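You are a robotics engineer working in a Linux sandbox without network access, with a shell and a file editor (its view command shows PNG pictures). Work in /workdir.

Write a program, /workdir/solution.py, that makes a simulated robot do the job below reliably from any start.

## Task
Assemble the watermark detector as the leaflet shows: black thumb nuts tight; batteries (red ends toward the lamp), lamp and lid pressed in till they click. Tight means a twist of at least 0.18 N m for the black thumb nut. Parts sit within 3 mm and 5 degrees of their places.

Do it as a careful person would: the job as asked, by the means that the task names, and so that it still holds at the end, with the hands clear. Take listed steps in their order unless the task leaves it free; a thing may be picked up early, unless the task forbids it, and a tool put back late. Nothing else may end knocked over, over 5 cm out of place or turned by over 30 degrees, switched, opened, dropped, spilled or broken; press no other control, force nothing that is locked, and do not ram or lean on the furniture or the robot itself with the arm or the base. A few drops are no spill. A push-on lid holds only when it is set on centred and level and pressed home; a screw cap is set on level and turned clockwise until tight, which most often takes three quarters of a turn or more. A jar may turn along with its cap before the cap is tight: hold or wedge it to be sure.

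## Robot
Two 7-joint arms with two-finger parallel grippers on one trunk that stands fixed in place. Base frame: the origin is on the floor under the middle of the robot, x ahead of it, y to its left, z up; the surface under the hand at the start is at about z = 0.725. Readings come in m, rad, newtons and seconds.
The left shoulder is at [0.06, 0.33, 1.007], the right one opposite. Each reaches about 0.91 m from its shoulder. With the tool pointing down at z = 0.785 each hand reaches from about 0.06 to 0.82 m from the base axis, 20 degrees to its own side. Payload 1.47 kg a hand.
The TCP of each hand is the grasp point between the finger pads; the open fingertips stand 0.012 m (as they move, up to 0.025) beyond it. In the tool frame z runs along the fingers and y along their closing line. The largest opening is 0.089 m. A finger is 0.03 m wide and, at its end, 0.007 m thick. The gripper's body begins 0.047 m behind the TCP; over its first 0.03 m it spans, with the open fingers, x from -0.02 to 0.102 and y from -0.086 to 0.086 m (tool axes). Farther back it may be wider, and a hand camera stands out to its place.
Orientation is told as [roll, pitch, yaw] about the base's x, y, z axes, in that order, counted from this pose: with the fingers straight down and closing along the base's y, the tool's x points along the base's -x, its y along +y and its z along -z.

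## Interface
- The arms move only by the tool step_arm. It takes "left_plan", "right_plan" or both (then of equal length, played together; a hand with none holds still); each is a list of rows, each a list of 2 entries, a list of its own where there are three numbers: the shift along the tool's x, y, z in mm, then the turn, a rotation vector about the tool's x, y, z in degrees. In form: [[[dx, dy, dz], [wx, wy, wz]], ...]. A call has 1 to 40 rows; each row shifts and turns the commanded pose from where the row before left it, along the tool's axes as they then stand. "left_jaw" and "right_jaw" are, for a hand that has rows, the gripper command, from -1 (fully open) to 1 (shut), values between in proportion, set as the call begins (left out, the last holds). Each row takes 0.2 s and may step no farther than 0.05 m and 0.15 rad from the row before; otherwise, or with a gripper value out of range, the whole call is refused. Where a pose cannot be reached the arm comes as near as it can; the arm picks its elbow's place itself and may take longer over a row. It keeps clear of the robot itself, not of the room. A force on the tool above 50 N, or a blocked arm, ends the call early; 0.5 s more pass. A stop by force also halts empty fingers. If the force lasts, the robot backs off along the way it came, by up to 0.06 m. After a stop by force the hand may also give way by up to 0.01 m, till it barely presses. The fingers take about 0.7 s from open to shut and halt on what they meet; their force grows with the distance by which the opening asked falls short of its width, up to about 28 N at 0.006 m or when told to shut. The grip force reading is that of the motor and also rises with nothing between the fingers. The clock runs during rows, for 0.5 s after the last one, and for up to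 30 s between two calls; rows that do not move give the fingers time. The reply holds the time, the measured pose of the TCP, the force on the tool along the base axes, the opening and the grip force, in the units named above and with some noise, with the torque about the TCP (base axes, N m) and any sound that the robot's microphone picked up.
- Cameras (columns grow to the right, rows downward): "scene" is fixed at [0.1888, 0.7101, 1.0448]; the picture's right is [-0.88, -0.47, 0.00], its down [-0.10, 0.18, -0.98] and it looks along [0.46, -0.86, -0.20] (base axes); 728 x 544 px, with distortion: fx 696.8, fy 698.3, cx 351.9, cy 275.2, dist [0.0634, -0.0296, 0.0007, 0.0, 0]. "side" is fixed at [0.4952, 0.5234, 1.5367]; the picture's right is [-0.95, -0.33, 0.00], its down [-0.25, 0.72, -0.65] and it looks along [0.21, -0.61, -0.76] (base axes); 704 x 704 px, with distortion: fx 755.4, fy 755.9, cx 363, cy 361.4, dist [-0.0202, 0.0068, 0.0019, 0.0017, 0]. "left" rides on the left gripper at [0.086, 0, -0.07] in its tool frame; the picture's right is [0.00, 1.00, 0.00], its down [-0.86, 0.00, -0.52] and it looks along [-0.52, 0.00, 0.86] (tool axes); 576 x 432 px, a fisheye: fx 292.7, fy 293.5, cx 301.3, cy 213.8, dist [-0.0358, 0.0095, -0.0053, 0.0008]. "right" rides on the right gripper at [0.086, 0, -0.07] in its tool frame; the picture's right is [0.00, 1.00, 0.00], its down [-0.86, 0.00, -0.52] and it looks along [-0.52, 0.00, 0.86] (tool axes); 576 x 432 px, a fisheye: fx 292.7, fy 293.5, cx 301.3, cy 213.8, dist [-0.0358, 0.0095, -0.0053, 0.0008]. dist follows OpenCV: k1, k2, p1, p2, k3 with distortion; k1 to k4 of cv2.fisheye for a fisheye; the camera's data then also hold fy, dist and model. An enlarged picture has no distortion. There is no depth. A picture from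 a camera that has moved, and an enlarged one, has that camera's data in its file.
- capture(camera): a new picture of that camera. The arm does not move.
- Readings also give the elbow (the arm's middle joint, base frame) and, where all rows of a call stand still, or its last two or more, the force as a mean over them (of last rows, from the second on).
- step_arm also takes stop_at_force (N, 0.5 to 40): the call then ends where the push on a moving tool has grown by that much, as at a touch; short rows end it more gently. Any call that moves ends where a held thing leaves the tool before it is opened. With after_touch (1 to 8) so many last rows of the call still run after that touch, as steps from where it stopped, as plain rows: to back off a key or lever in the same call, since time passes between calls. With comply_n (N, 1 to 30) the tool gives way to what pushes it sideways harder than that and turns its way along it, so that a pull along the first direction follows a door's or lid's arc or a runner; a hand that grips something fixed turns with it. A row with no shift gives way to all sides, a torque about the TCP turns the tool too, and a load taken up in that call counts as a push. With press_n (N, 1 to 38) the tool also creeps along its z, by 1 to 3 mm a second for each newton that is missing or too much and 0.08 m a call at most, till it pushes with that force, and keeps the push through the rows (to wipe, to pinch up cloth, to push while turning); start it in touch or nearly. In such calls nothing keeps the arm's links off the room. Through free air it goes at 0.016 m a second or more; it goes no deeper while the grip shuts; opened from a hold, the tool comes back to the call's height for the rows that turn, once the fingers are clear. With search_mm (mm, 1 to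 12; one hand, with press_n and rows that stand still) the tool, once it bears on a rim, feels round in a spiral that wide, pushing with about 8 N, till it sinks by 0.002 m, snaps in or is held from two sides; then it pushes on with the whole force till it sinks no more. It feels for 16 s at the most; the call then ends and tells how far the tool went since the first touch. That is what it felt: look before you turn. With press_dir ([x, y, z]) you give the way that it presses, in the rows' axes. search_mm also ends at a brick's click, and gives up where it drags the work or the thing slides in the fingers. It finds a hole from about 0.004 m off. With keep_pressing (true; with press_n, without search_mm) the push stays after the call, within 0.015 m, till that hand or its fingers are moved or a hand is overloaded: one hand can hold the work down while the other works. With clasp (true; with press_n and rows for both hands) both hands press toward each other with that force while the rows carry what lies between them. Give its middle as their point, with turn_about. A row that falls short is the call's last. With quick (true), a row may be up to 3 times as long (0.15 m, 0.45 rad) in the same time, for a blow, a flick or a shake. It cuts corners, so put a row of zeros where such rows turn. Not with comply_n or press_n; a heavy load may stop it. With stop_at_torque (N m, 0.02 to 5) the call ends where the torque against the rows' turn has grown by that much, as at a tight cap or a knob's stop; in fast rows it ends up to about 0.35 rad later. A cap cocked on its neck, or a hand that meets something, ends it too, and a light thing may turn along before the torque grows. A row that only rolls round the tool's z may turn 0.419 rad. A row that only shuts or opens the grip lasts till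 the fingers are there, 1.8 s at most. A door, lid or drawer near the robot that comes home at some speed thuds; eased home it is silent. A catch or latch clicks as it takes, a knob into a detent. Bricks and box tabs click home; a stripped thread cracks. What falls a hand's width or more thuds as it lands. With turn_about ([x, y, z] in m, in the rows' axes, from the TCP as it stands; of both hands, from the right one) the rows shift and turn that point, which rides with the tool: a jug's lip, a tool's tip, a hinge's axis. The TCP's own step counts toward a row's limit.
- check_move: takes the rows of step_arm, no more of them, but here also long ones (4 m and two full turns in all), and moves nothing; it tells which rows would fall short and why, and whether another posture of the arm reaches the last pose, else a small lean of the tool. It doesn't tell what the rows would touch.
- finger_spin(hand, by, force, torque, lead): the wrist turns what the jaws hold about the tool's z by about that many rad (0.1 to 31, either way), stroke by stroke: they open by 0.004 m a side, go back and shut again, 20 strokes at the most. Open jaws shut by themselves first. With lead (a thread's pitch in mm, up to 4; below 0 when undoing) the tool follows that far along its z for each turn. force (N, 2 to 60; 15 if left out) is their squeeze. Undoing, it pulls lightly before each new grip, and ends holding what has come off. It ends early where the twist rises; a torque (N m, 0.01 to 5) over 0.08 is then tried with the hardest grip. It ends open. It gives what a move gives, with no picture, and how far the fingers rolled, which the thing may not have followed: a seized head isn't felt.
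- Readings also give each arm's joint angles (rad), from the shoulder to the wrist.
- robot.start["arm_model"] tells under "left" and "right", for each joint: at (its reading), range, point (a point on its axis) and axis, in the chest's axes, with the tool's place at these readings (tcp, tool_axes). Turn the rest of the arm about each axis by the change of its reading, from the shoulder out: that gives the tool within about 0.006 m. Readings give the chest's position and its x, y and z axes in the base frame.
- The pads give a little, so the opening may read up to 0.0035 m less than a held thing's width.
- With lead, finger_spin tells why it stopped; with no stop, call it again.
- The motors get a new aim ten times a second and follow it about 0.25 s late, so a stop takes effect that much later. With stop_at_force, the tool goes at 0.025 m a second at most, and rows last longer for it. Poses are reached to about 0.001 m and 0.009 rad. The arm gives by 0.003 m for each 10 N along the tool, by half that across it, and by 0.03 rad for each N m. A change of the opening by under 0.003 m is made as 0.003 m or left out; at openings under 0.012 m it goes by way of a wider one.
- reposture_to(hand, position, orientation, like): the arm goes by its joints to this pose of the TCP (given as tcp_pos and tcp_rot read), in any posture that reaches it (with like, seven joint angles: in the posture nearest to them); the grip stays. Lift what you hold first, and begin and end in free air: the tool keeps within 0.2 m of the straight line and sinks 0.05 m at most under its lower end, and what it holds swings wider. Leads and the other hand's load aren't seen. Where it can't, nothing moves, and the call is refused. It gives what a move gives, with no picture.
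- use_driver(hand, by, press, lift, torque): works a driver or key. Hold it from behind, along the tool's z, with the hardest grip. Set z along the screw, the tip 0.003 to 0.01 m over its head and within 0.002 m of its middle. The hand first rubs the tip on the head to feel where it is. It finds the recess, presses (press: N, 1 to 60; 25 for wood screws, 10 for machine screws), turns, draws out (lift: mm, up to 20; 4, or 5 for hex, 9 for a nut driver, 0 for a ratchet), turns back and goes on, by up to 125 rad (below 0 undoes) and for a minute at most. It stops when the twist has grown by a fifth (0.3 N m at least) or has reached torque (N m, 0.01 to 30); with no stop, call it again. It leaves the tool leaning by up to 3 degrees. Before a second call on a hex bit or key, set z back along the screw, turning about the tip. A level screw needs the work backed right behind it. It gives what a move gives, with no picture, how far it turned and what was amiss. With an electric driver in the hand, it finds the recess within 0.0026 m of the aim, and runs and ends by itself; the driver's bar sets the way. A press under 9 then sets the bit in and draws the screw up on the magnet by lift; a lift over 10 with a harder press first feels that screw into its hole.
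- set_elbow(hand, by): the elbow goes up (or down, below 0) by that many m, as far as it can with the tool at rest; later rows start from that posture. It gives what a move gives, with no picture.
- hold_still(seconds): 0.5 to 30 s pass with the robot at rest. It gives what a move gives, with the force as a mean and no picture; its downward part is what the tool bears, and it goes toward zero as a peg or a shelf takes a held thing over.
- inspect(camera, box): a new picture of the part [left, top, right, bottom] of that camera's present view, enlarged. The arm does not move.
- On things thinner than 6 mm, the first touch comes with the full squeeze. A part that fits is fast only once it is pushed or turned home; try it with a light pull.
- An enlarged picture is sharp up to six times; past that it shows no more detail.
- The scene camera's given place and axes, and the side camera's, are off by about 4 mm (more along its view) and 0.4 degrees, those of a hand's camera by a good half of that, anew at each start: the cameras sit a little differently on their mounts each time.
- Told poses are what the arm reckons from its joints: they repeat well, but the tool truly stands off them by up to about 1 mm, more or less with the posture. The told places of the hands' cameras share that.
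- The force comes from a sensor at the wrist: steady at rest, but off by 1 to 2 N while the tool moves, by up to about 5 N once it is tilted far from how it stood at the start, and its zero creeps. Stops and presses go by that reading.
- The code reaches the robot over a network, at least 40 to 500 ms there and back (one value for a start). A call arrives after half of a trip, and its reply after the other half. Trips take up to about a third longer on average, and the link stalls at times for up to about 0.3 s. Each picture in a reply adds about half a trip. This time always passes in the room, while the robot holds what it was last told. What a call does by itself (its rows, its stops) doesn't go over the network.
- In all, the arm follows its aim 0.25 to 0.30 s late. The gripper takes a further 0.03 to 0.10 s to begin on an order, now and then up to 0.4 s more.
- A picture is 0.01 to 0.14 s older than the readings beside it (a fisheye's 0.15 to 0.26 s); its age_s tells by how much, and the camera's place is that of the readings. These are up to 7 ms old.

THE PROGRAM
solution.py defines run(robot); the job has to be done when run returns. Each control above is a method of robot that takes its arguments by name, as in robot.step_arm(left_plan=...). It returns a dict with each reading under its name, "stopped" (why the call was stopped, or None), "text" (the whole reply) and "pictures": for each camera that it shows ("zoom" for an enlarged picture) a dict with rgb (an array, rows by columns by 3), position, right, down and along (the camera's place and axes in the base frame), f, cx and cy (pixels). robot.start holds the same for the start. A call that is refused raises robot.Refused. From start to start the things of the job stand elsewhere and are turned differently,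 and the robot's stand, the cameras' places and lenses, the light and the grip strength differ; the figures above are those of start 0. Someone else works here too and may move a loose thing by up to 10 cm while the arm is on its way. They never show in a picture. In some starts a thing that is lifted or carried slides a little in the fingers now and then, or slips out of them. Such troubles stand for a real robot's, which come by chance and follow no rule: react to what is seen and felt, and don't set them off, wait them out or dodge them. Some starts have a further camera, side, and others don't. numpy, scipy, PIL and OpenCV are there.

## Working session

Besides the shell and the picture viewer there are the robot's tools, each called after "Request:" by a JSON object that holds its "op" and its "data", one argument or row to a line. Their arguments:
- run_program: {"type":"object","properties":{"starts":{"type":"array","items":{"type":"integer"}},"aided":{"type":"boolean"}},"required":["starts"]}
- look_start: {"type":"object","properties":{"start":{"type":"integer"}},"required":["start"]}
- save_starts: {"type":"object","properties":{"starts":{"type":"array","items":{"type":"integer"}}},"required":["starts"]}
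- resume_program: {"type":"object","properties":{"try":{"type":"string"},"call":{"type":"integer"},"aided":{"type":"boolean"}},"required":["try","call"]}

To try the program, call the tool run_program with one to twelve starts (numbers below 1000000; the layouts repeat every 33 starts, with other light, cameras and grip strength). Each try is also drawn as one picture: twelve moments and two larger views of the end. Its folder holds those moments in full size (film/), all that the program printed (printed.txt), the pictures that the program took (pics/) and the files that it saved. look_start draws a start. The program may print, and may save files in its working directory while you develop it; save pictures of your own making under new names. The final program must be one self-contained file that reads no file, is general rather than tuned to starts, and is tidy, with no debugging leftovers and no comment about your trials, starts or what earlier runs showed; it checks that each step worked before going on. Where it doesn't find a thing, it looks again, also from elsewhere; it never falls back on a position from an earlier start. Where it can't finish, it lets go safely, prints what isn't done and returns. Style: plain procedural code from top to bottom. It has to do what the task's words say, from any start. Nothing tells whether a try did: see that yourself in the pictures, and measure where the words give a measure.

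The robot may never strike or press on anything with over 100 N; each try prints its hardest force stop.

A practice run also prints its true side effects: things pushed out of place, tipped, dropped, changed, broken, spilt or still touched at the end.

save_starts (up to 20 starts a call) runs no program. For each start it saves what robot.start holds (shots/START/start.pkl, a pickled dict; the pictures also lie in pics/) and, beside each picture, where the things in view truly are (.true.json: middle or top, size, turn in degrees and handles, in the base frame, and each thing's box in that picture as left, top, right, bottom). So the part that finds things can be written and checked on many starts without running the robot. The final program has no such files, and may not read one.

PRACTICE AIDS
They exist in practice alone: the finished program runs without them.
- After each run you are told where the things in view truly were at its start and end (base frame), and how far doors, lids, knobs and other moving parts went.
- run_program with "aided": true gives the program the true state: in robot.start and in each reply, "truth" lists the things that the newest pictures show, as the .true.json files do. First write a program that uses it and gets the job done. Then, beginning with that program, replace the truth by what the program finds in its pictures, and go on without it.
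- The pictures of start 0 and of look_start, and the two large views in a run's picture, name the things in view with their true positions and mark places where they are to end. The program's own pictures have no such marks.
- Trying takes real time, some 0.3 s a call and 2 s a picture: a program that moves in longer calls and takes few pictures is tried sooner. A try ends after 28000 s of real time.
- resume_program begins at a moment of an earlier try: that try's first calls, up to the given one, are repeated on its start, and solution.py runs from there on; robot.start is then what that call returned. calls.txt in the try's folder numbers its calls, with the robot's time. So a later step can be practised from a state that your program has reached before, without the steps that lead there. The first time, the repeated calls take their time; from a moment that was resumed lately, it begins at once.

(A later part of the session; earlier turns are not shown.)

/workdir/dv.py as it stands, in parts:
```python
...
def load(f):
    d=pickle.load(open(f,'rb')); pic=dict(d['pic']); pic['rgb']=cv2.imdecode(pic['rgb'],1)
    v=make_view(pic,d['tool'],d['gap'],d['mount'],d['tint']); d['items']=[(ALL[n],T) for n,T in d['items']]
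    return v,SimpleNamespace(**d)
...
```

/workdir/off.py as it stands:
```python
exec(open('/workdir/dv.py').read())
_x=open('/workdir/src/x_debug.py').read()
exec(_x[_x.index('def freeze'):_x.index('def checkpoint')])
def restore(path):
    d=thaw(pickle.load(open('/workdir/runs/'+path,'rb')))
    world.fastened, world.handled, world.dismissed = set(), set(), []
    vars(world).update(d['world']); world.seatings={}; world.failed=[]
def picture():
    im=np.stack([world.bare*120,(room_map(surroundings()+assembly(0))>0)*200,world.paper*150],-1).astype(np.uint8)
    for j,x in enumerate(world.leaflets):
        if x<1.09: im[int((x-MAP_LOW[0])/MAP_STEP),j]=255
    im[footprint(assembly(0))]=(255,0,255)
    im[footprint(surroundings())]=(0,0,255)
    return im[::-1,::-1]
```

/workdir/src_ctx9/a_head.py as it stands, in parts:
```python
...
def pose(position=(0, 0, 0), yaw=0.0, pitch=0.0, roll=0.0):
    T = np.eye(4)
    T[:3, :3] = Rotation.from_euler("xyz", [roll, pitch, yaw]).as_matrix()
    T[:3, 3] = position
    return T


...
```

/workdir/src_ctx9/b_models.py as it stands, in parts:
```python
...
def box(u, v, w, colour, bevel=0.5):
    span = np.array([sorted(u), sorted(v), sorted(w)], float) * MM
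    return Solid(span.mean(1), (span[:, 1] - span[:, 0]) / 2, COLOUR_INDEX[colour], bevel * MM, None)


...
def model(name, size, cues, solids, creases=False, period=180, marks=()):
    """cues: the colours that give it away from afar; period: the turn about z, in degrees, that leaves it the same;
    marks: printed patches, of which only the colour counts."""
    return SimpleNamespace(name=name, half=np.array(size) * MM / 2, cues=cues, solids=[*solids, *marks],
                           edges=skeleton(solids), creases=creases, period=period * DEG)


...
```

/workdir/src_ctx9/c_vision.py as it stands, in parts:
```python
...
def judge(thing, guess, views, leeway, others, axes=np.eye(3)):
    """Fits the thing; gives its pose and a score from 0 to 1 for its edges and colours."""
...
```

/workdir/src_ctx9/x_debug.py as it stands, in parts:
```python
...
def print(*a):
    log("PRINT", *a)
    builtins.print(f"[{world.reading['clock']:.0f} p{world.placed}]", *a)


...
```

View /tmp/m.png

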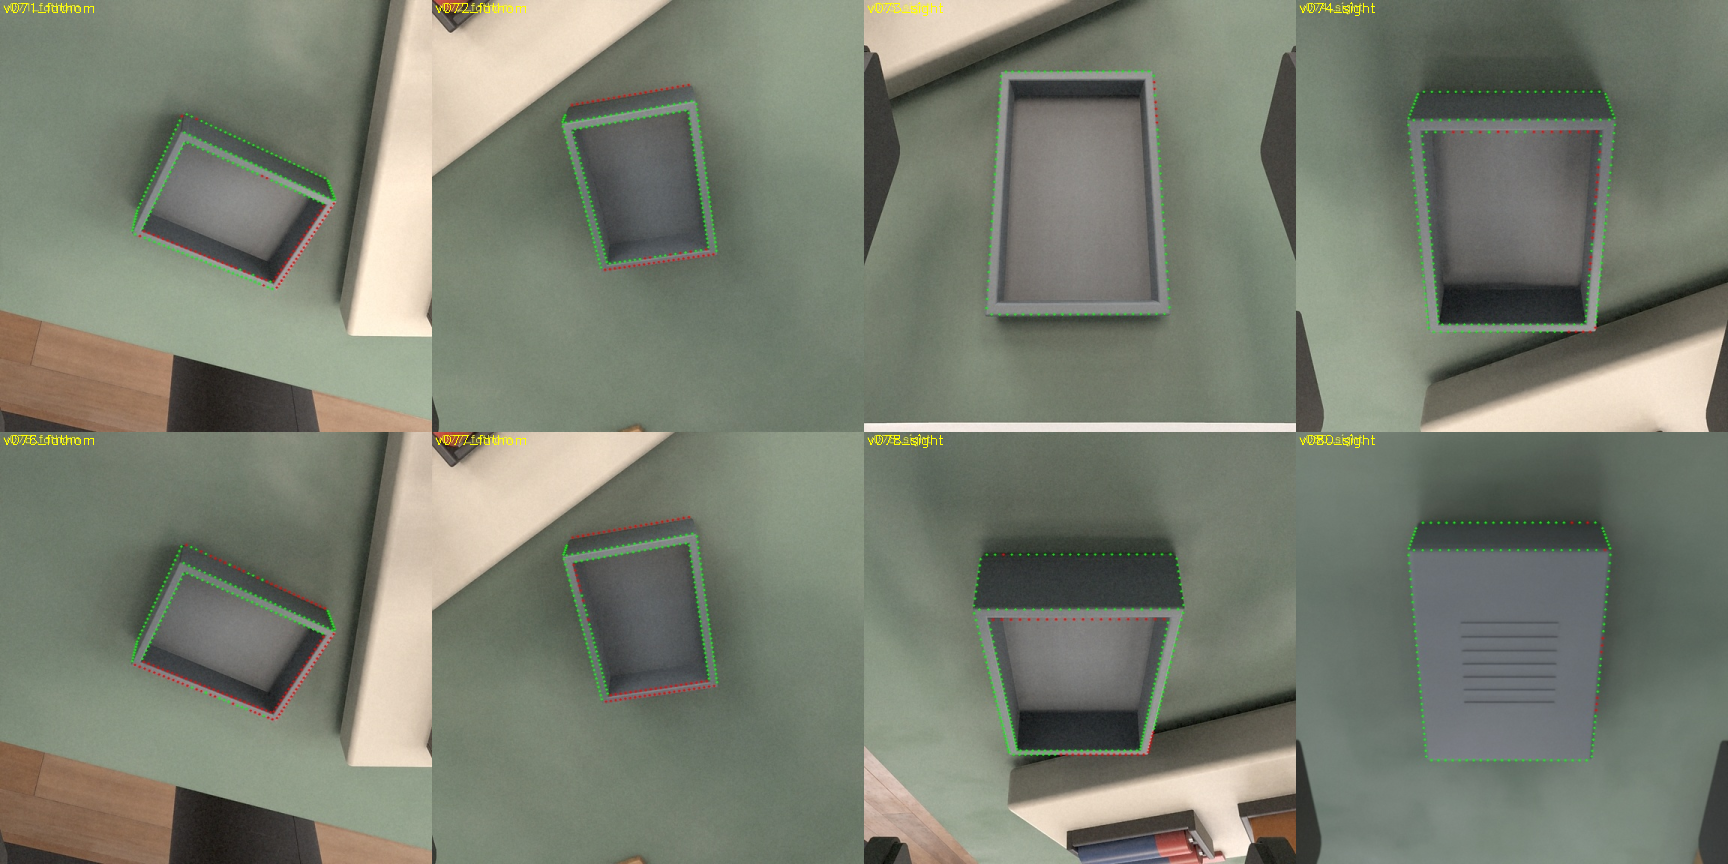

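```bash
cd /workdir && cat > t25.py <<'EOF'
exec(open('/workdir/off.py').read())
vs=[load(f'runs/039_start189/{n}.pkl') for n in ('v071_fathom','v072_fathom','v073_sight','v074_sight','v078_sight','v080_sight','v079_sight')]
for wall in (3,2.7,2.5,2.3,2.0):
  for low in (-9,-9.5):
    L=model("grey battery lid", (64, 47, 19), ["slate"], [box((-32, 32), (-23.5, 23.5), (low, 9.6), "slate", 0.4), box((wall-32, 32-wall), (wall-23.5, 23.5-wall), (low-0.05, low), "open", 0)],creases=True)
    out=[]
    for v,d in vs:
        T=d.items[0][1]
        if T[2,2]>0.9: T=T@pose(roll=np.pi)
        out.append([judge(L,T@u,[v],(3,3,1,1,1,3),[])[1] for u in (np.eye(4),pose(roll=np.pi))])
    print(wall,low,np.array(out).T.ravel())
EOF
python3 t25.py
```

```text
3 -9 [0.89 0.98 0.68 0.88 0.91 0.54 0.96 0.52 0.96 0.87 0.82 0.82 0.9  0.57]
3 -9.5 [0.83 0.95 0.69 0.86 0.91 0.56 0.97 0.51 0.96 0.87 0.82 0.82 0.94 0.58]
2.7 -9 [0.97 0.95 1.   1.   0.99 0.54 0.96 0.52 0.96 0.87 0.82 0.82 0.9  0.57]
2.7 -9.5 [0.88 0.91 1.   1.   0.98 0.56 0.97 0.51 0.96 0.87 0.82 0.82 0.94 0.58]
2.5 -9 [0.91 0.82 0.99 1.   0.99 0.54 0.96 0.52 0.96 0.87 0.82 0.82 0.9  0.56]
2.5 -9.5 [0.87 0.83 0.99 1.   0.96 0.56 0.97 0.51 0.96 0.87 0.82 0.82 0.94 0.57]
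2.3 -9 [0.66 0.64 0.95 0.79 0.72 0.54 0.96 0.52 0.96 0.87 0.82 0.82 0.9  0.56]
2.3 -9.5 [0.67 0.64 0.97 0.86 0.69 0.56 0.97 0.51 0.96 0.87 0.82 0.82 0.94 0.57]
2.0 -9 [0.57 0.64 0.5  0.58 0.77 0.53 0.96 0.52 0.96 0.87 0.82 0.82 0.9  0.55]
2.0 -9.5 [0.58 0.65 0.5  0.6  0.78 0.55 0.97 0.51 0.96 0.87 0.82 0.82 0.94 0.56]
```

```bash
cd /workdir && ls && cat build.sh && wc -l src/*.py && grep -n "LID" src/b_models.py
```

```text
__pycache__
body.py
build.sh
chk.sh
dev.py
drop.py
dv.py
exp.py
exp2.py
exp3.py
exp4.py
expA.py
expB.py
fitbase.py
fitparts.py
fitparts2.py
lg.sh
lib0.py
mont.py
off.py
ortho.py
pics
runs
shots
solution.py
src
src_ctx2
src_ctx5
src_ctx7
src_ctx8
src_ctx9
st1.py
st2.py
st3.py
start0
sub.py
t1.py
t10.py
t11.py
t12.py
t13.py
t14.py
t15.py
t16.py
t17.py
t18.py
t19.py
t2.py
t20.py
t21.py
t22.py
t23.py
t24.py
t25.py
t3.py
t4.py
t5.py
t6.py
t7.py
t8.py
t9.py
tab.py
vis.py
#!/bin/bash
# ./build.sh final => clean file ; ./build.sh ['python line'] => debug build
cd /workdir
if [ "$1" = final ]; then cat src/[a-h]_*.py > solution.py; else cat src/[a-h]_*.py src/x_debug.py > solution.py; echo "$1" >> solution.py; fi
python3 -m py_compile solution.py
    86 src/a_head.py
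   206 src/b_models.py
   299 src/c_vision.py
   248 src/d_motion.py
   414 src/e_plan.py
   258 src/f_find.py
   454 src/g_job.py
   222 src/x_debug.py
  2187 total
114:LID = model("grey battery lid", (64, 47, 19), ["slate"], [
133:    BATTERY.name: [lying(11), lying(7)], LID.name: [lying(9.5)],
```

```bash
cd /workdir && cat src/a_head.py src/b_models.py
```

```text
"""Assembles the watermark detector in the order of its leaflet.

Everything is found with the two hand cameras, by fitting the outlines of simple solid models to the pictures.
Poses are 4 x 4 matrices in the robot's base frame, in metres; the models are written in millimetres.
"""
from collections import namedtuple
from itertools import product
from types import SimpleNamespace

import cv2
import numpy as np
from numpy.linalg import inv, norm
from scipy.ndimage import (binary_erosion, binary_opening, distance_transform_edt, gaussian_filter1d, grey_closing,
                           label, maximum_filter, minimum_filter1d)
from scipy.optimize import least_squares
from scipy.spatial.transform import Rotation

MM = 1e-3
DEG = np.pi / 180
TABLE = 0.725
UP = np.array([0.0, 0.0, 1.0])
HANDS = ("left", "right")


class Trouble(Exception):
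    """A step did not work out; the text says why."""


# ---------------------------------------------------------------- poses

def unit(v):
    return v / np.maximum(norm(v, axis=-1, keepdims=True), 1e-12)


def pose(position=(0, 0, 0), yaw=0.0, pitch=0.0, roll=0.0):
    T = np.eye(4)
    T[:3, :3] = Rotation.from_euler("xyz", [roll, pitch, yaw]).as_matrix()
    T[:3, 3] = position
    return T


def shifted(T, by):
    T = T.copy()
    T[:3, 3] += by
    return T


def twist(x):
    T = np.eye(4)
    T[:3, :3] = Rotation.from_rotvec(x[3:]).as_matrix()
    T[:3, 3] = x[:3]
    return T


def untwist(T):
    return np.r_[T[:3, 3], Rotation.from_matrix(T[:3, :3]).as_rotvec()]


def apply(T, points):
    return np.asarray(points) @ T[:3, :3].T + T[:3, 3]


def wrap(angle):
    return (angle + np.pi) % (2 * np.pi) - np.pi


def heading(T):
    return np.arctan2(T[1, 0], T[0, 0])


def at_height(T, z):
    return shifted(T, UP * (z - T[2, 3]))


def levelled(T):
    """The pose turned the least way that sets one of its axes upright."""
    k = np.abs(T[2, :3]).argmax()
    level = T.copy()
    level[:3, :3] = Rotation.align_vectors([UP], [T[:3, k] * np.sign(T[2, k])])[0].as_matrix() @ T[:3, :3]
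    return level


def dot(a, b):
    return (a * b).sum(-1, keepdims=True)


# ---------------------------------------------------------------- models

Solid = namedtuple("Solid", "centre half colour bevel axis")

# Colours as offsets from the table's green: log red/green, log blue/green, log brightness, and their leeway.
COLOURS = {
    "table": (0.0, 0.0, -0.1, 0.06, 0.6), "white": (0.21, 0.03, 0.45, 0.07, 0.4),
    "black": (0.15, 0.15, -0.9, 0.12, 0.45), "red": (1.0, 0.1, -0.7, 0.4, 0.6),
    "steel": (0.14, 0.13, 0.0, 0.15, 1.0), "grey": (0.14, 0.12, 0.2, 0.06, 0.45),
    "teal": (-0.2, 0.17, 0.15, 0.3, 0.5), "paper": (0.14, 0.1, 0.55, 0.15, 0.4),
    "clear": (0.025, 0.09, 0.12, 0.04, 0.3), "blue": (0.0, 0.43, -0.35, 0.12, 0.45),
    "navy": (-0.05, 0.5, -0.6, 0.16, 0.5), "nut": (0.15, 0.13, -0.6, 0.07, 0.4),
    "green": (-0.3, -0.3, -0.15, 0.17, 0.5), "orange": (0.72, -0.5, -0.1, 0.2, 0.5),
    "slate": (0.08, 0.19, -0.1, 0.06, 0.45), "wood": (0.5, -0.23, -0.25, 0.15, 0.5),
    "shadow": (0.15, 0.15, -1.5, 0.3, 0.9), "open": (0.0, 0.0, 0.0, 9.0, 9.0),
    "finger": (0.15, 0.15, -1.3, 0.15, 0.6), "amber": (0.76, -0.6, -0.2, 0.36, 0.7),
    "lens": (0.2, 0.0, 0.2, 0.12, 0.9), "ink": (0.15, 0.14, -0.5, 0.12, 0.7), "knurl": (0.12, 0.1, -0.9, 0.11, 0.7),
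    "emerald": (-0.4, -0.3, -0.05, 0.2, 0.5),
}
COLOUR_INDEX = {name: i for i, name in enumerate(COLOURS)}
COLOUR_TABLE = np.array(list(COLOURS.values()), np.float32)
SHADE = np.array([-0.15, -0.08, -0.85])  # what an upright face, lit by the table alone, loses


def box(u, v, w, colour, bevel=0.5):
    span = np.array([sorted(u), sorted(v), sorted(w)], float) * MM
    return Solid(span.mean(1), (span[:, 1] - span[:, 0]) / 2, COLOUR_INDEX[colour], bevel * MM, None)


def rod(centre, axis, radius, length, colour, bevel=0.5):
    half = np.full(3, radius * MM)
    half[axis] = length * MM / 2
    return Solid(np.array(centre, float) * MM, half, COLOUR_INDEX[colour], bevel * MM, axis)


def skeleton(solids, spacing=2.0 * MM):
    """Points along the solids' edges: place, direction, the two faces' normals, rounding, side, owner."""
    rows, E = [], np.eye(3)
    for i, s in enumerate(solids):
        inner = s.half - s.bevel
        for a in range(3) if s.axis is None else [s.axis]:
            b, c = (a + 1) % 3, (a + 2) % 3
            n = int(max(2 * inner[a] / spacing, min(2.2 * inner[a] / MM, 3)))
            along = ((np.arange(n) + 0.5) / max(n, 1) * 2 - 1) * inner[a]
            if s.axis is None:
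                for sb, sc, t in product((-1, 1), (-1, 1), along):
                    place = s.centre + E[a] * t + E[b] * sb * inner[b] + E[c] * sc * inner[c]
                    rows.append(np.r_[place, E[a], E[b] * sb, E[c] * sc, s.bevel, 0, i])
                continue
            for side, t in product((-1, 1), along):
                rows.append(np.r_[s.centre + E[a] * t, E[a], E[b], E[c], s.half[b], side, i])
            count = max(14, int(2 * np.pi * inner[b] / spacing))
            for side, t in product((-1, 1), np.arange(count) * 2 * np.pi / count):
                out = E[b] * np.cos(t) + E[c] * np.sin(t)
                place = s.centre + E[a] * side * inner[a] + out * inner[b]
                rows.append(np.r_[place, np.cross(E[a], out), out, E[a] * side, s.bevel, 0, i])
    return np.array(rows)


def model(name, size, cues, solids, creases=False, period=180, marks=()):
    """cues: the colours that give it away from afar; period: the turn about z, in degrees, that leaves it the same;
    marks: printed patches, of which only the colour counts."""
    return SimpleNamespace(name=name, half=np.array(size) * MM / 2, cues=cues, solids=[*solids, *marks],
                           edges=skeleton(solids), creases=creases, period=period * DEG)


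PLATE = 22.0
TRAY, SOCKET, SLOT, POCKET = -61.5, -1.5, 23.5, 62.5
POST, POST_TOP = 37.0, 66.0


def base_solids():
    """The base in its own frame: x runs from the battery tray to the posts, z starts at its foot."""
    def wall(middle, u, v, height):
        return box((middle + u[0], middle + u[1]), v, (PLATE, PLATE + height), "black")

    solids = [box((-102.5, 102.5), (-52, 52), (2.7, PLATE), "white", 2.2), wall(TRAY, (-26, 26), (-2, 2), 7),
              box((-47.5, -31.5), (-45, -35), (PLATE, PLATE + 3), "red", 0.7)]
    for s in (-1, 1):
        solids += [wall(TRAY, (25.5 * s, 28.5 * s), (-20, 20), 9), wall(TRAY, (-26, 26), (17 * s, 20 * s), 7),
                   wall(SOCKET, (11.4 * s, 14.4 * s), (-18.4, 18.4), 6),
                   wall(SOCKET, (-12, 12), (15.4 * s, 18.4 * s), 6),
                   wall(SLOT, (-5.4, 5.4), (24.4 * s, 27.4 * s), 16),
                   wall(POCKET, (-23.4, 23.4), (24.4 * s, 27.4 * s), 16),
                   rod((POCKET, POST * s, (PLATE + POST_TOP) / 2), 2, 3, POST_TOP - PLATE, "steel", 1)]
        for t in (-1, 1):
            solids += [wall(SLOT, (2.4 * t, 5.4 * t), (20 * s, 25 * s), 16),
                       wall(POCKET, (20.4 * t, 23.4 * t), (18 * s, 25 * s), 16)]
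    return solids


BASE = model("detector base", (205, 104, 44), ["white"], base_solids(), period=360)
STAMP = model("stamp plate", (40, 48, 8), ["grey", "paper"], [
    box((-20, 20), (-24, 24), (-4, 4), "grey"), box((-13, 13), (-15.5, 15.5), (4, 4.05), "paper", 0),
    box((-11.2, 11.2), (-13.4, 13.4), (4.05, 4.1), "teal", 0)], creases=True)
BLOCK = model("clear acrylic block", (40, 48, 20), ["clear"], [
    box((-20, 20), (-24, 24), (-10, 10), "clear", 0.4)], creases=True)
FRAME = model("blue clamp frame", (48, 94, 6), ["blue"], [
    box((-24, 24), (-47, 47), (-3, 3), "blue", 0.3), rod((0, 0, 3), 2, 18, 0.05, "open", 0),
    rod((0, -POST, 3), 2, 3.75, 0.05, "open", 0), rod((0, POST, 3), 2, 3.75, 0.05, "open", 0)])
NUT = model("black thumb nut", (26, 26, 13), ["nut"], [
    rod((0, 0, 2), 2, 13.3, 9, "knurl", 0.3), rod((0, 0, 6.5), 2, 3.3, 0.05, "shadow", 0),
    rod((0, 0, -4.5), 2, 7.5, 4, "knurl", 0.3), rod((0, 0, -6.5), 2, 3.3, 0.05, "shadow", 0)], period=0)
FILTER = model("green filter slide", (4, 48, 42), ["green", "wood"], [
    box((-2, 2), (-24, 24), (7.1, 21), "emerald"), box((-2, 2), (-24, 24), (-21, -14.8), "emerald"),
    box((-2, 2), (-24, -18), (-16, 8), "emerald"), box((-2, 2), (18, 24), (-16, 8), "emerald"),
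    box((-0.3, 0.3), (-19, 19), (-16, 8), "open", 0)], creases=True)
LAMP = model("orange lamp plug", (22, 30, 32), ["orange"], [
    box((-11, 11), (-15, 15), (-16, 16), "amber", 1.5), rod((12.6, 0, 3.3), 0, 7.7, 3.3, "lens", 1.5)], period=360,
    marks=[box((x, x + 3), (x / 2 - 2.3, 2.3 - x / 2), (16, 16.05), "ink", 0) for x in (-6.5, -3.5, -0.5)])
BATTERY = model("battery", (50, 14, 14), ["navy", "red"], [
    rod((-7, 0, 0), 0, 7, 36, "navy"), rod((17.4, 0, 0), 0, 7, 12.8, "red"),
    rod((24.4, 0, 0), 0, 2.5, 1.2, "steel", 0.3)], period=360)
LID = model("grey battery lid", (64, 47, 19), ["slate"], [
    box((-32, 32), (-23.5, 23.5), (-9, 9.6), "slate", 0.4), box((-29, 29), (-20.5, 20.5), (-9.05, -9), "open", 0)],
    creases=True)
STANDS = {
    FRAME.name: [box((-34, 34), (23 * s, 31 * s), (-15, -3), "wood") for s in (-1, 1)] + [
        box((-5, 5), (-23, 23), (-15, -3), "wood")],
    FILTER.name: [box((2.5 * s, 20 * s), (-30, 30), (-31, -11), "wood") for s in (-1, 1)],
    BATTERY.name: [box((-18, 18), (-26, 26), (-11, -4), "wood")],
}


def lying(height, pitch=0, roll=0):
    return pose((0, 0, TABLE + height * MM), 0, pitch * DEG, roll * DEG)


# The ways in which each thing may lie, the usual one first.
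RESTINGS = {
    BASE.name: [lying(0)], STAMP.name: [lying(4)], BLOCK.name: [lying(10)], FRAME.name: [lying(15), lying(3)],
    NUT.name: [lying(6.5)], FILTER.name: [lying(31), lying(21)], LAMP.name: [lying(16)],
    BATTERY.name: [lying(11), lying(7)], LID.name: [lying(9.5)],
}


def half_height(thing, T):
    return np.abs(T[2, :3]) @ thing.half


def on_table(thing, T):
    return at_height(T, TABLE + half_height(thing, T))


def sides(thing):
    """The thing on the table with each of its sides up, but for the lamp standing on its lens."""
    turns = [pose(roll=k * np.pi / 2) for k in range(4)] + [pose(pitch=-np.pi / 2), pose(pitch=np.pi / 2)]
    return [on_table(thing, turn) for turn in turns[:5 if thing is LAMP else 6]]


def symmetries(thing):
    """The turns that leave the thing as it was."""
    if thing is NUT:
        return [pose(yaw=a) for a in np.arange(0, 360, 30) * DEG]
    if thing is BATTERY:
        return [pose(roll=a) for a in np.arange(0, 360, 15) * DEG]
    return [pose(yaw=yaw, roll=roll) for yaw in ([0] if thing is LAMP else [0, np.pi])
            for roll in ([0, np.pi] if thing in (BLOCK, FRAME) else [0])]


def look_alikes(thing):
    """The turns that leave the thing's outline much as it was, though not the thing."""
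    kept = []
    for turn in (twist(np.r_[0, 0, 0, by]) for by in Rotation.create_group("O").as_rotvec()):
        alike = np.abs(np.log(np.abs(turn[:3, :3]) @ thing.half / thing.half)).max() < 0.2
        if alike and not any(np.allclose(turn @ same, other) for same in symmetries(thing) for other in kept):
            kept.append(turn)
    return kept


def distinct(thing, poses):
    """Those of the poses that have, as far as can be told, a different side of the thing up."""
    turns, kept = np.array(symmetries(thing))[:, :3, :3], []
    for T in poses:
        if all((turns @ T[2, :3] @ other[2, :3]).max() < np.cos(16 * DEG) for other in kept):
            kept.append(T)
    return kept


def buried(points, bodies, depth=1.2 * MM):
    """Which of the points lie so deep inside the bodies."""
    inside = np.zeros(points.shape[:-1], bool)
    for solids, T in bodies:
        local = apply(inv(T), points)
        for s in solids:
            inside |= (np.abs(local - s.centre) < s.half - depth).all(-1)
    return inside


def reach_of_tips(gap):
    """How far the fingertips stand beyond the TCP at this opening."""
    return np.sqrt(0.055 ** 2 - (gap / 2 - 0.009) ** 2) - 0.030


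def gripper(gap):
    """The hand's solids in the tool frame."""
    tip, pad = reach_of_tips(gap) / MM, gap / 2 / MM
    solids = [box((-27, 27), (-52, 52), (-150, -47), "finger"), box((-56, -27), (-20, 20), (-120, -80), "finger")]
    for s in (-1, 1):
        solids += [box((-15.5, 15.5), (pad * s, (pad + 7) * s), (tip - 38, tip), "finger"),
                   box((-9, 9), ((pad + 7) * s, (pad + 13.5) * s), (tip - 38, tip - 7), "finger"),
                   box((-15, 15), ((pad + 3) * s, (pad + 19) * s), (tip - 68, tip - 38), "finger"),
                   box((-7, 7), ((pad + 19) * s, (pad + 48) * s), (tip - 90, tip - 52), "finger")]
    return solids
```

```bash
cd /workdir && cat src/c_vision.py
```

```text
# ---------------------------------------------------------------- seeing

def camera_of(picture):
    T = pose(picture["position"])
    T[:3, :3] = Rotation.from_matrix(np.stack([picture[k] for k in ("right", "down", "along")], 1)).as_matrix()
    return T


def make_view(picture, tool, gap, mount, usual_tint=None):
    """A picture with its corrected camera pose, its colours counted from the table's, and the fingers in it."""
    told = camera_of(picture)
    rgb = picture["rgb"].astype(np.float32)
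    level = np.log(cv2.GaussianBlur(rgb, (0, 0), 0.9) + 8)
    tint = np.stack([level[..., 0] - level[..., 1], level[..., 2] - level[..., 1], level[..., 1]], -1)
    few = tint[::4, ::4].reshape(-1, 3)
    table = np.array([-0.15, -0.14, 4.8], np.float32) if usual_tint is None else usual_tint.copy()
    for leeway in (0.16, 0.08, 0.05) if usual_tint is None else (0.06,):
        green = few[(norm(few[:, :2] - table[:2], axis=1) < leeway) & (few[:, 2] > 3.6)]
        if len(green) > 0.08 * len(few):
            table = np.median(green, 0)
    return SimpleNamespace(lens=picture, told=told, camera=told @ mount, rgb=rgb, tint=tint - table, table=table,
                           tool=tool, hand=(gripper(gap), tool))


def pixels(view, points):
    lens = view.lens
    p = apply(inv(view.camera), points)
    x, y, z = p[..., 0], p[..., 1], p[..., 2]
    if lens.get("model") == "fisheye":
        r = np.maximum(np.hypot(x, y), 1e-9)
        t, k = np.minimum(np.arctan2(r, z), 1.5), lens["dist"]
        scale = np.where(t < 1.0, t * (1 + k[0] * t ** 2 + k[1] * t ** 4 + k[2] * t ** 6 + k[3] * t ** 8), 9) / r
    else:
        scale = 1 / np.maximum(z, 1e-3)
    return np.stack([lens["f"] * x * scale + lens["cx"], lens.get("fy", lens["f"]) * y * scale + lens["cy"]], -1)


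def in_picture(view, uv, margin=4):
    height, width = view.rgb.shape[:2]
    return (uv.min(-1) > margin) & (uv[..., 0] < width - margin) & (uv[..., 1] < height - margin)


def sample(image, uv):
    flat = uv.astype(np.float32).reshape(len(uv), -1, 2)
    values = cv2.remap(image, flat[..., 0], flat[..., 1], cv2.INTER_LINEAR, borderMode=cv2.BORDER_REPLICATE)
    return values.reshape(uv.shape[:-1] + image.shape[2:])


def likeness(tint, colour):
    c = COLOUR_TABLE[colour]
    hue = ((tint[..., 0] - c[..., 0]) ** 2 + (tint[..., 1] - c[..., 1]) ** 2) / c[..., 3] ** 2
    return np.exp(-0.5 * (hue + ((tint[..., 2] - c[..., 2]) / c[..., 4]) ** 2))


def cast(bodies, eye, targets):
    """What the rays from eye to the targets meet first: distance, running number of the solid, and colour."""
    rays = unit(targets - eye)
    depth, owner = np.full(len(rays), np.inf), np.full(len(rays), -1)
    colours = []
    for solids, T in bodies:
        start, d = apply(inv(T), eye), rays @ T[:3, :3]
        d[np.abs(d) < 1e-9] = 1e-9
        for s in solids:
            o = start - s.centre
            t1, t2 = (-s.half - o) / d, (s.half - o) / d
            near, far = np.minimum(t1, t2).max(1), np.maximum(t1, t2).min(1)
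            if s.axis is not None:
                k = [(s.axis + 1) % 3, (s.axis + 2) % 3]
                a, b = (d[:, k] ** 2).sum(1), d[:, k] @ o[k]
                square = b * b - a * (o[k] @ o[k] - s.half[k[0]] ** 2)
                root = np.sqrt(np.maximum(square, 0))
                near = np.maximum(near, (-b - root) / a)
                far = np.where(square > 0, np.minimum(far, (-b + root) / a), -1)
            hit = (near < far) & (near > 0) & (near < depth)
            depth[hit], owner[hit] = near[hit], len(colours)
            colours.append(s.colour)
    return depth, owner, np.array(colours + [COLOUR_INDEX["table"]])[owner]


def outline(thing, T, view, others, most=10000):
    """The thing's edge points that this view should show, with the colours on either side of them."""
    K = thing.edges[::1 + len(thing.edges) // most]
    eye = view.camera[:3, 3]
    place, bevel, side, own = apply(T, K[:, :3]), K[:, 12:13], K[:, 13], K[:, 14]
    along, first, second = (K[:, i:i + 3] @ T[:3, :3].T for i in (3, 6, 9))
    to_eye = unit(eye - place)
    a, b = (first * to_eye).sum(1), (second * to_eye).sum(1)
    out = unit(np.cross(along, to_eye))
    out *= np.where(side != 0, side, np.sign((out * (first + second)).sum(1)))[:, None]
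    rim = (a * b < 0) | (side != 0)
    crease = (a > 0.2) & (b > 0.2) & thing.creases & (own == 0)
    place = place + bevel * np.where(rim[:, None], out, (first + second) / np.sqrt(2))
    step = 0.4 * MM + 0.42 * bevel * (side == 0)[:, None]
    keep = (rim | crease) & (np.abs((along * to_eye).sum(1)) < 0.93) & in_picture(view, pixels(view, place), 8)
    place, along, out, own, step, crease = (x[keep] for x in (place, along, out, own, step, crease))
    n = len(place)
    depth, owner, colour = cast([(thing.solids, T)] + others, eye, np.r_[place - 0.3 * MM * out, place + step * out])
    open_side = depth[n:] > norm(place - eye, axis=1) - 6 * MM
    keep = (owner[:n] == own) & open_side & ((colour[:n] != colour[n:]) | crease)
    keep &= colour[n:] != COLOUR_INDEX["finger"]
    return SimpleNamespace(place=place[keep], along=along[keep], out=out[keep], inner=colour[:n][keep],
                           outer=colour[n:][keep], count=int(keep.sum()))


def find_edges(view, seen, reach):
    """Looks across each expected edge for the real one: pixel, direction in px^-1 m, offset, whether it was found."""
    uv = pixels(view, seen.place)
    along = pixels(view, seen.place + seen.along * MM) - uv
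    across = unit(along)[:, ::-1] * [-1, 1]
    scale = ((pixels(view, seen.place + seen.out * MM) - uv) * across).sum(1) / MM
    across, scale = across * np.sign(scale)[:, None], np.maximum(np.abs(scale), 100)
    pixel = 1 / np.median(scale)
    blur, reach = max(0.16 * MM, 0.8 * pixel), max(reach, 2 * pixel)
    step = blur / 1.6
    count = int(reach / step) + 5
    offsets = np.arange(-count, count + 1) * step
    spread = np.linspace(-1, 1, 5) * max(1, 1.5 * pixel / MM)
    grid = (uv[:, None, None] + (across * scale[:, None])[:, None, None] * offsets[None, :, None, None]
            + along[:, None, None] * spread[None, None, :, None])
    profile = sample(view.rgb, grid).mean(2)
    slope = gaussian_filter1d(profile, 1.6, axis=1, order=1) * 5 / (profile.mean(1, keepdims=True) + 12)
    change = np.stack([2 * (slope[..., 0] - slope[..., 1]), 2 * (slope[..., 2] - slope[..., 1]), slope.mean(-1)], -1)
    inner, outer = COLOUR_TABLE[seen.inner], COLOUR_TABLE[seen.outer]
    expected = (outer[:, :3] - inner[:, :3]) * [2, 2, 1]
    sure = (norm(expected, axis=1) > 0.6) & (np.maximum(inner[:, 4], outer[:, 4]) < 1)
    strength = norm(change, axis=2)
    strength[sure[:, None] & ((change * expected[:, None]).sum(2) < 0)] = 0
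    merit = np.sqrt(strength) * np.exp(-0.5 * (offsets / reach) ** 2)
    merit[(strength < np.roll(strength, 1, 1)) | (strength < np.roll(strength, -1, 1))] = 0
    merit[:, :4] = merit[:, -4:] = 0
    rows, k = np.arange(len(uv)), np.clip(merit.argmax(1), 1, 2 * count - 1)
    before, peak, after = strength[rows, k - 1], strength[rows, k], strength[rows, k + 1]
    offset = offsets[k] + step * np.clip(0.5 * (before - after) / np.minimum(before - 2 * peak + after, -1e-6), -1, 1)
    found = (merit[rows, k] > 0) & (peak > np.clip(0.15 * norm(expected, axis=1), 0.06, 0.2))
    return uv + across * (scale * offset)[:, None], across / scale[:, None], offset, found, pixel


def fit(thing, guess, views, others, leeway, reaches=(3, 1.6, 0.9, 0.6), axes=np.eye(3)):
    """Draws the model onto the pictures' edges. leeway is how far it may go from the guess, along and about
    the axes, in mm and degrees. Gives the pose and the share of its edges that the pictures bear out."""
    stiffness = np.diag(1 / (np.array(leeway) * np.repeat([MM, DEG], 3)) ** 2)
    frame = np.eye(4)
    frame[:3, :3], frame[:3, 3] = axes, guess[:3, 3]
    local = inv(frame) @ guess
    x, share = np.zeros(6), 0.0
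    for reach in reaches:
        T, columns = frame @ twist(x) @ local, []
        for view in views:
            seen = outline(thing, T, view, others + [view.hand])
            if seen.count < 10:
                return guess, 0.0
            target, across, _, found, pixel = find_edges(view, seen, reach * MM)
            points = apply(inv(T), seen.place)
            columns.append([found, np.full(seen.count, pixel)] + [
                ((pixels(view, apply(frame @ twist(x + dx) @ local, points)) - target) * across).sum(1)
                for dx in np.r_[np.zeros((1, 6)), np.eye(6) * 1e-4]])
        found, pixel, miss, *moved = np.concatenate(columns, 1)
        slope, dx = (np.array(moved) - miss).T / 1e-4, np.zeros(6)
        for width in (1, 0.5, 0.3, 0.2, 0.2):
            scatter = np.maximum(width * reach * MM, 0.4 * pixel)
            weight = found / (1 + ((miss + slope @ dx) / scatter) ** 2) ** 2 / np.maximum(0.3 * MM, 0.7 * pixel) ** 2
            dx = -np.linalg.solve(slope.T @ (slope * weight[:, None]) + stiffness,
                                  slope.T @ (weight * miss) + stiffness @ x)
        x = x + dx
        share = np.mean(found * (np.abs(miss + slope @ dx) < np.maximum(0.35 * MM, 0.8 * pixel)))
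    return frame @ twist(x) @ local, share


def colour_match(thing, T, view, others):
    """How well the picture's colours agree with the thing standing there, from 0 to 1. Its sides may be in shade."""
    eye, radius = view.camera[:3, 3], norm(thing.half)
    grid = np.stack(np.meshgrid(*[np.linspace(-radius, radius, 44)] * 2), -1).reshape(-1, 2)
    points = T[:3, 3] + grid @ view.camera[:3, :2].T
    depth, owner, colour = cast([(thing.solids, T)] + others + [view.hand], eye, points)
    uv = pixels(view, points)
    mine = (owner >= 0) & (owner < len(thing.solids)) & in_picture(view, uv) & (colour != COLOUR_INDEX["open"])
    if mine.sum() < 8:
        return 0.0
    height = np.minimum(depth, 1) * unit(points - eye)[:, 2]
    steep = np.hypot(*np.gradient(height.reshape(44, 44), radius / 22)).ravel() > 0.4
    shades = np.multiply.outer(np.outer([0, 0.5, 1], steep[mine]), SHADE)
    match = np.minimum(3 * likeness(sample(view.tint, uv[mine]) - shades, colour[mine]).max(0), 1)
    if thing is BLOCK:
        match[cast(others, eye, points[mine])[1] >= 0] = 1
    return np.mean(match) * np.mean([match[colour[mine] == c].mean() for c in set(colour[mine])]) ** 0.5


def plane(z, low, high, step):
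    x, y = np.meshgrid(np.arange(low[0], high[0], step), np.arange(low[1], high[1], step), indexing="ij")
    return np.stack([x, y, np.full_like(x, z)], -1)


def top_view(view, points):
    """The picture laid onto a level plane of points: colours, and where it shows that plane at all."""
    uv, coarse = pixels(view, points), points[::3, ::3]
    hidden = cast([view.hand], view.camera[:3, 3], coarse.reshape(-1, 3))[1].reshape(coarse.shape[:2]) >= 0
    hidden = np.kron(maximum_filter(hidden, 3), np.ones((3, 3), bool))[:uv.shape[0], :uv.shape[1]]
    return sample(view.tint, uv), in_picture(view, uv) & ~hidden


def resemblance(thing, view, points, known):
    """How much each point of the plane looks like the thing, and how much like the table or a known body."""
    tint, shown = top_view(view, points)
    table = likeness(tint, COLOUR_INDEX["table"]) * shown
    tint = tint - cv2.blur(tint * table[..., None], (51, 51)) / (cv2.blur(table, (51, 51))[..., None] + 0.02)
    like = np.max([likeness(tint, COLOUR_INDEX[colour]) for colour in thing.cues], 0) * shown
    _, owner, colour = (x.reshape(shown.shape) for x in cast(known, view.camera[:3, 3], points.reshape(-1, 3)))
    usual = likeness(tint, colour) * (owner >= 0) * shown
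    return np.maximum(like - usual, 0), np.maximum(table, usual)


def blobs(thing, view, low, high, known):
    """The likeliest places for the thing: patches of its size and colour with nothing strange round them."""
    step = 2.5 * MM
    maps = resemblance(thing, view, plane(TABLE + 15 * MM, low, high, step), known)
    size = int(1.7 * np.sqrt(np.sort(thing.half)[1:].prod()) / step) | 1
    span = int(2 * thing.half.max() / step) | 1
    inner, outer = (span + 4, span + 4), (span + 20, span + 20)
    ring = [(cv2.boxFilter(x, -1, outer, normalize=False) - cv2.boxFilter(x, -1, inner, normalize=False))
            / (np.prod(outer) - np.prod(inner)) for x in maps]
    score = (cv2.blur(maps[0], (size, size)) - ring[0]) * (0.15 + ring[1]) ** 2
    peaks = np.argwhere((score == maximum_filter(score, size + 2)) & (score > max(0.02, 0.2 * score.max())))
    return np.array(low) + peaks[np.argsort(-score[tuple(peaks.T)])] * step


def meeting_point(thing, views, xy, known):
    """Where the thing's colours, as seen from several sides, meet in space."""
    step, best = 2 * MM, (-1, None)
    for z in TABLE + np.arange(4, 75, 4) * MM:
        points = plane(z, xy - 0.05, xy + 0.05, step)
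        common = np.min([resemblance(thing, view, points, known)[0] for view in views], 0)
        heap = cv2.GaussianBlur(common, (0, 0), 0.5 * norm(thing.half) / step, borderType=cv2.BORDER_CONSTANT)
        best = max(best, (heap.max(), points.reshape(-1, 3)[heap.argmax()]), key=lambda f: f[0])
    return best[1]


def scan(thing, resting, xy, view, radius):
    """Tries the resting pose at all headings and places round xy; gives the best few with their scores."""
    size = norm(thing.half)
    step = max(MM, size / 55)
    z = resting[2, 3] + 0.5 * half_height(thing, resting)
    slack, margin = int(radius / step), int(1.5 * size / step) + 4
    low = np.array(xy) - (slack + margin) * step
    tint, shown = top_view(view, plane(z, low, low + (2 * (slack + margin) + 0.5) * step, step))
    smooth = cv2.GaussianBlur(tint * np.float32([2, 2, 0.8]), (0, 0), 0.9)
    gx, gy = np.gradient(smooth, axis=0), np.gradient(smooth, axis=1)
    edges = np.array([norm(gx * np.cos(a) + gy * np.sin(a), axis=2) for a in np.arange(8) * np.pi / 8])
    edges = np.maximum(edges - 0.7 * np.roll(edges, 4, 0), 0)
    faint = 0.01 + 0.05 * norm(COLOUR_TABLE[thing.solids[0].colour, :3] * [2, 2, 0.8])
    edges = (edges / (edges + faint) * shown).astype(np.float32)
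    likes = {s.colour: np.float32(0.5) * likeness(tint, s.colour) * shown for s in thing.solids}
    eye, width = view.camera[:3, 3], 2 * slack + 1
    period = max(thing.period, DEG) if abs(resting[2, 2]) > 0.99 else 2 * np.pi
    tries = []
    for yaw in np.arange(0, period - 1e-6, min(2.5 * step / size, 7.5 * DEG)):
        T = pose((xy[0], xy[1], 0), yaw) @ resting
        seen = outline(thing, T, view, [], most=700)
        if seen.count < 8:
            continue
        edge, beside, inside = ((eye + (p - eye) * ((z - eye[2]) / (p[:, 2:] - eye[2])))[:, :2] for p in (
            seen.place, seen.place + seen.along * MM, seen.place - seen.out * 1.5 * MM))
        ways = np.round(np.arctan2(*(beside - edge).T[::-1]) / (np.pi / 8) + 4).astype(int) % 8
        edge, inside = (np.clip(np.round((p - low) / step).astype(int) - slack, 0, 2 * margin) for p in (edge, inside))
        score = np.zeros((width, width), np.float32)
        for way, (i, j), (k, m), colour in zip(ways, edge, inside, seen.inner):
            score += edges[way, i:i + width, j:j + width]
            score += likes[colour][k:k + width, m:m + width]
        best = np.unravel_index(score.argmax(), score.shape)
        tries.append((score.max() / seen.count, yaw, shifted(T, np.r_[(np.array(best) - slack) * step, 0])))
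    chosen = []
    for score, yaw, T in sorted(tries, key=lambda t: -t[0]):
        apart = all(abs((yaw - other + period / 2) % period - period / 2) > 0.5 for _, other, _ in chosen)
        if apart and len(chosen) < 2 and score > 0.85 * max(t[0] for t in tries):
            chosen.append((score, yaw, T))
    return [(T, score) for score, _, T in chosen]


def judge(thing, guess, views, leeway, others, axes=np.eye(3)):
    """Fits the thing; gives its pose and a score from 0 to 1 for its edges and colours."""
    T, share = fit(thing, guess, views, others, leeway, axes=axes)
    scores = []
    for view in views:
        whole = outline(thing, T, view, others + [view.hand]).count / (1 + outline(
            thing, T, SimpleNamespace(**{**vars(view), "camera": facing(view.camera, T[:3, 3])}), others).count)
        scores.append(share * colour_match(thing, T, view, others) * min(1.0, 0.3 + whole))
    return T, np.mean(scores)


def best_of(fits):
    return max(fits, key=lambda f: f[1], default=(None, 0.0))


def facing(camera, point):
    """The camera turned on the spot so as to look at the point."""
    T = camera.copy()
    T[:3, :3] = Rotation.align_vectors([point - camera[:3, 3]], [camera[:3, 2]])[0].as_matrix() @ camera[:3, :3]
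    return T
```

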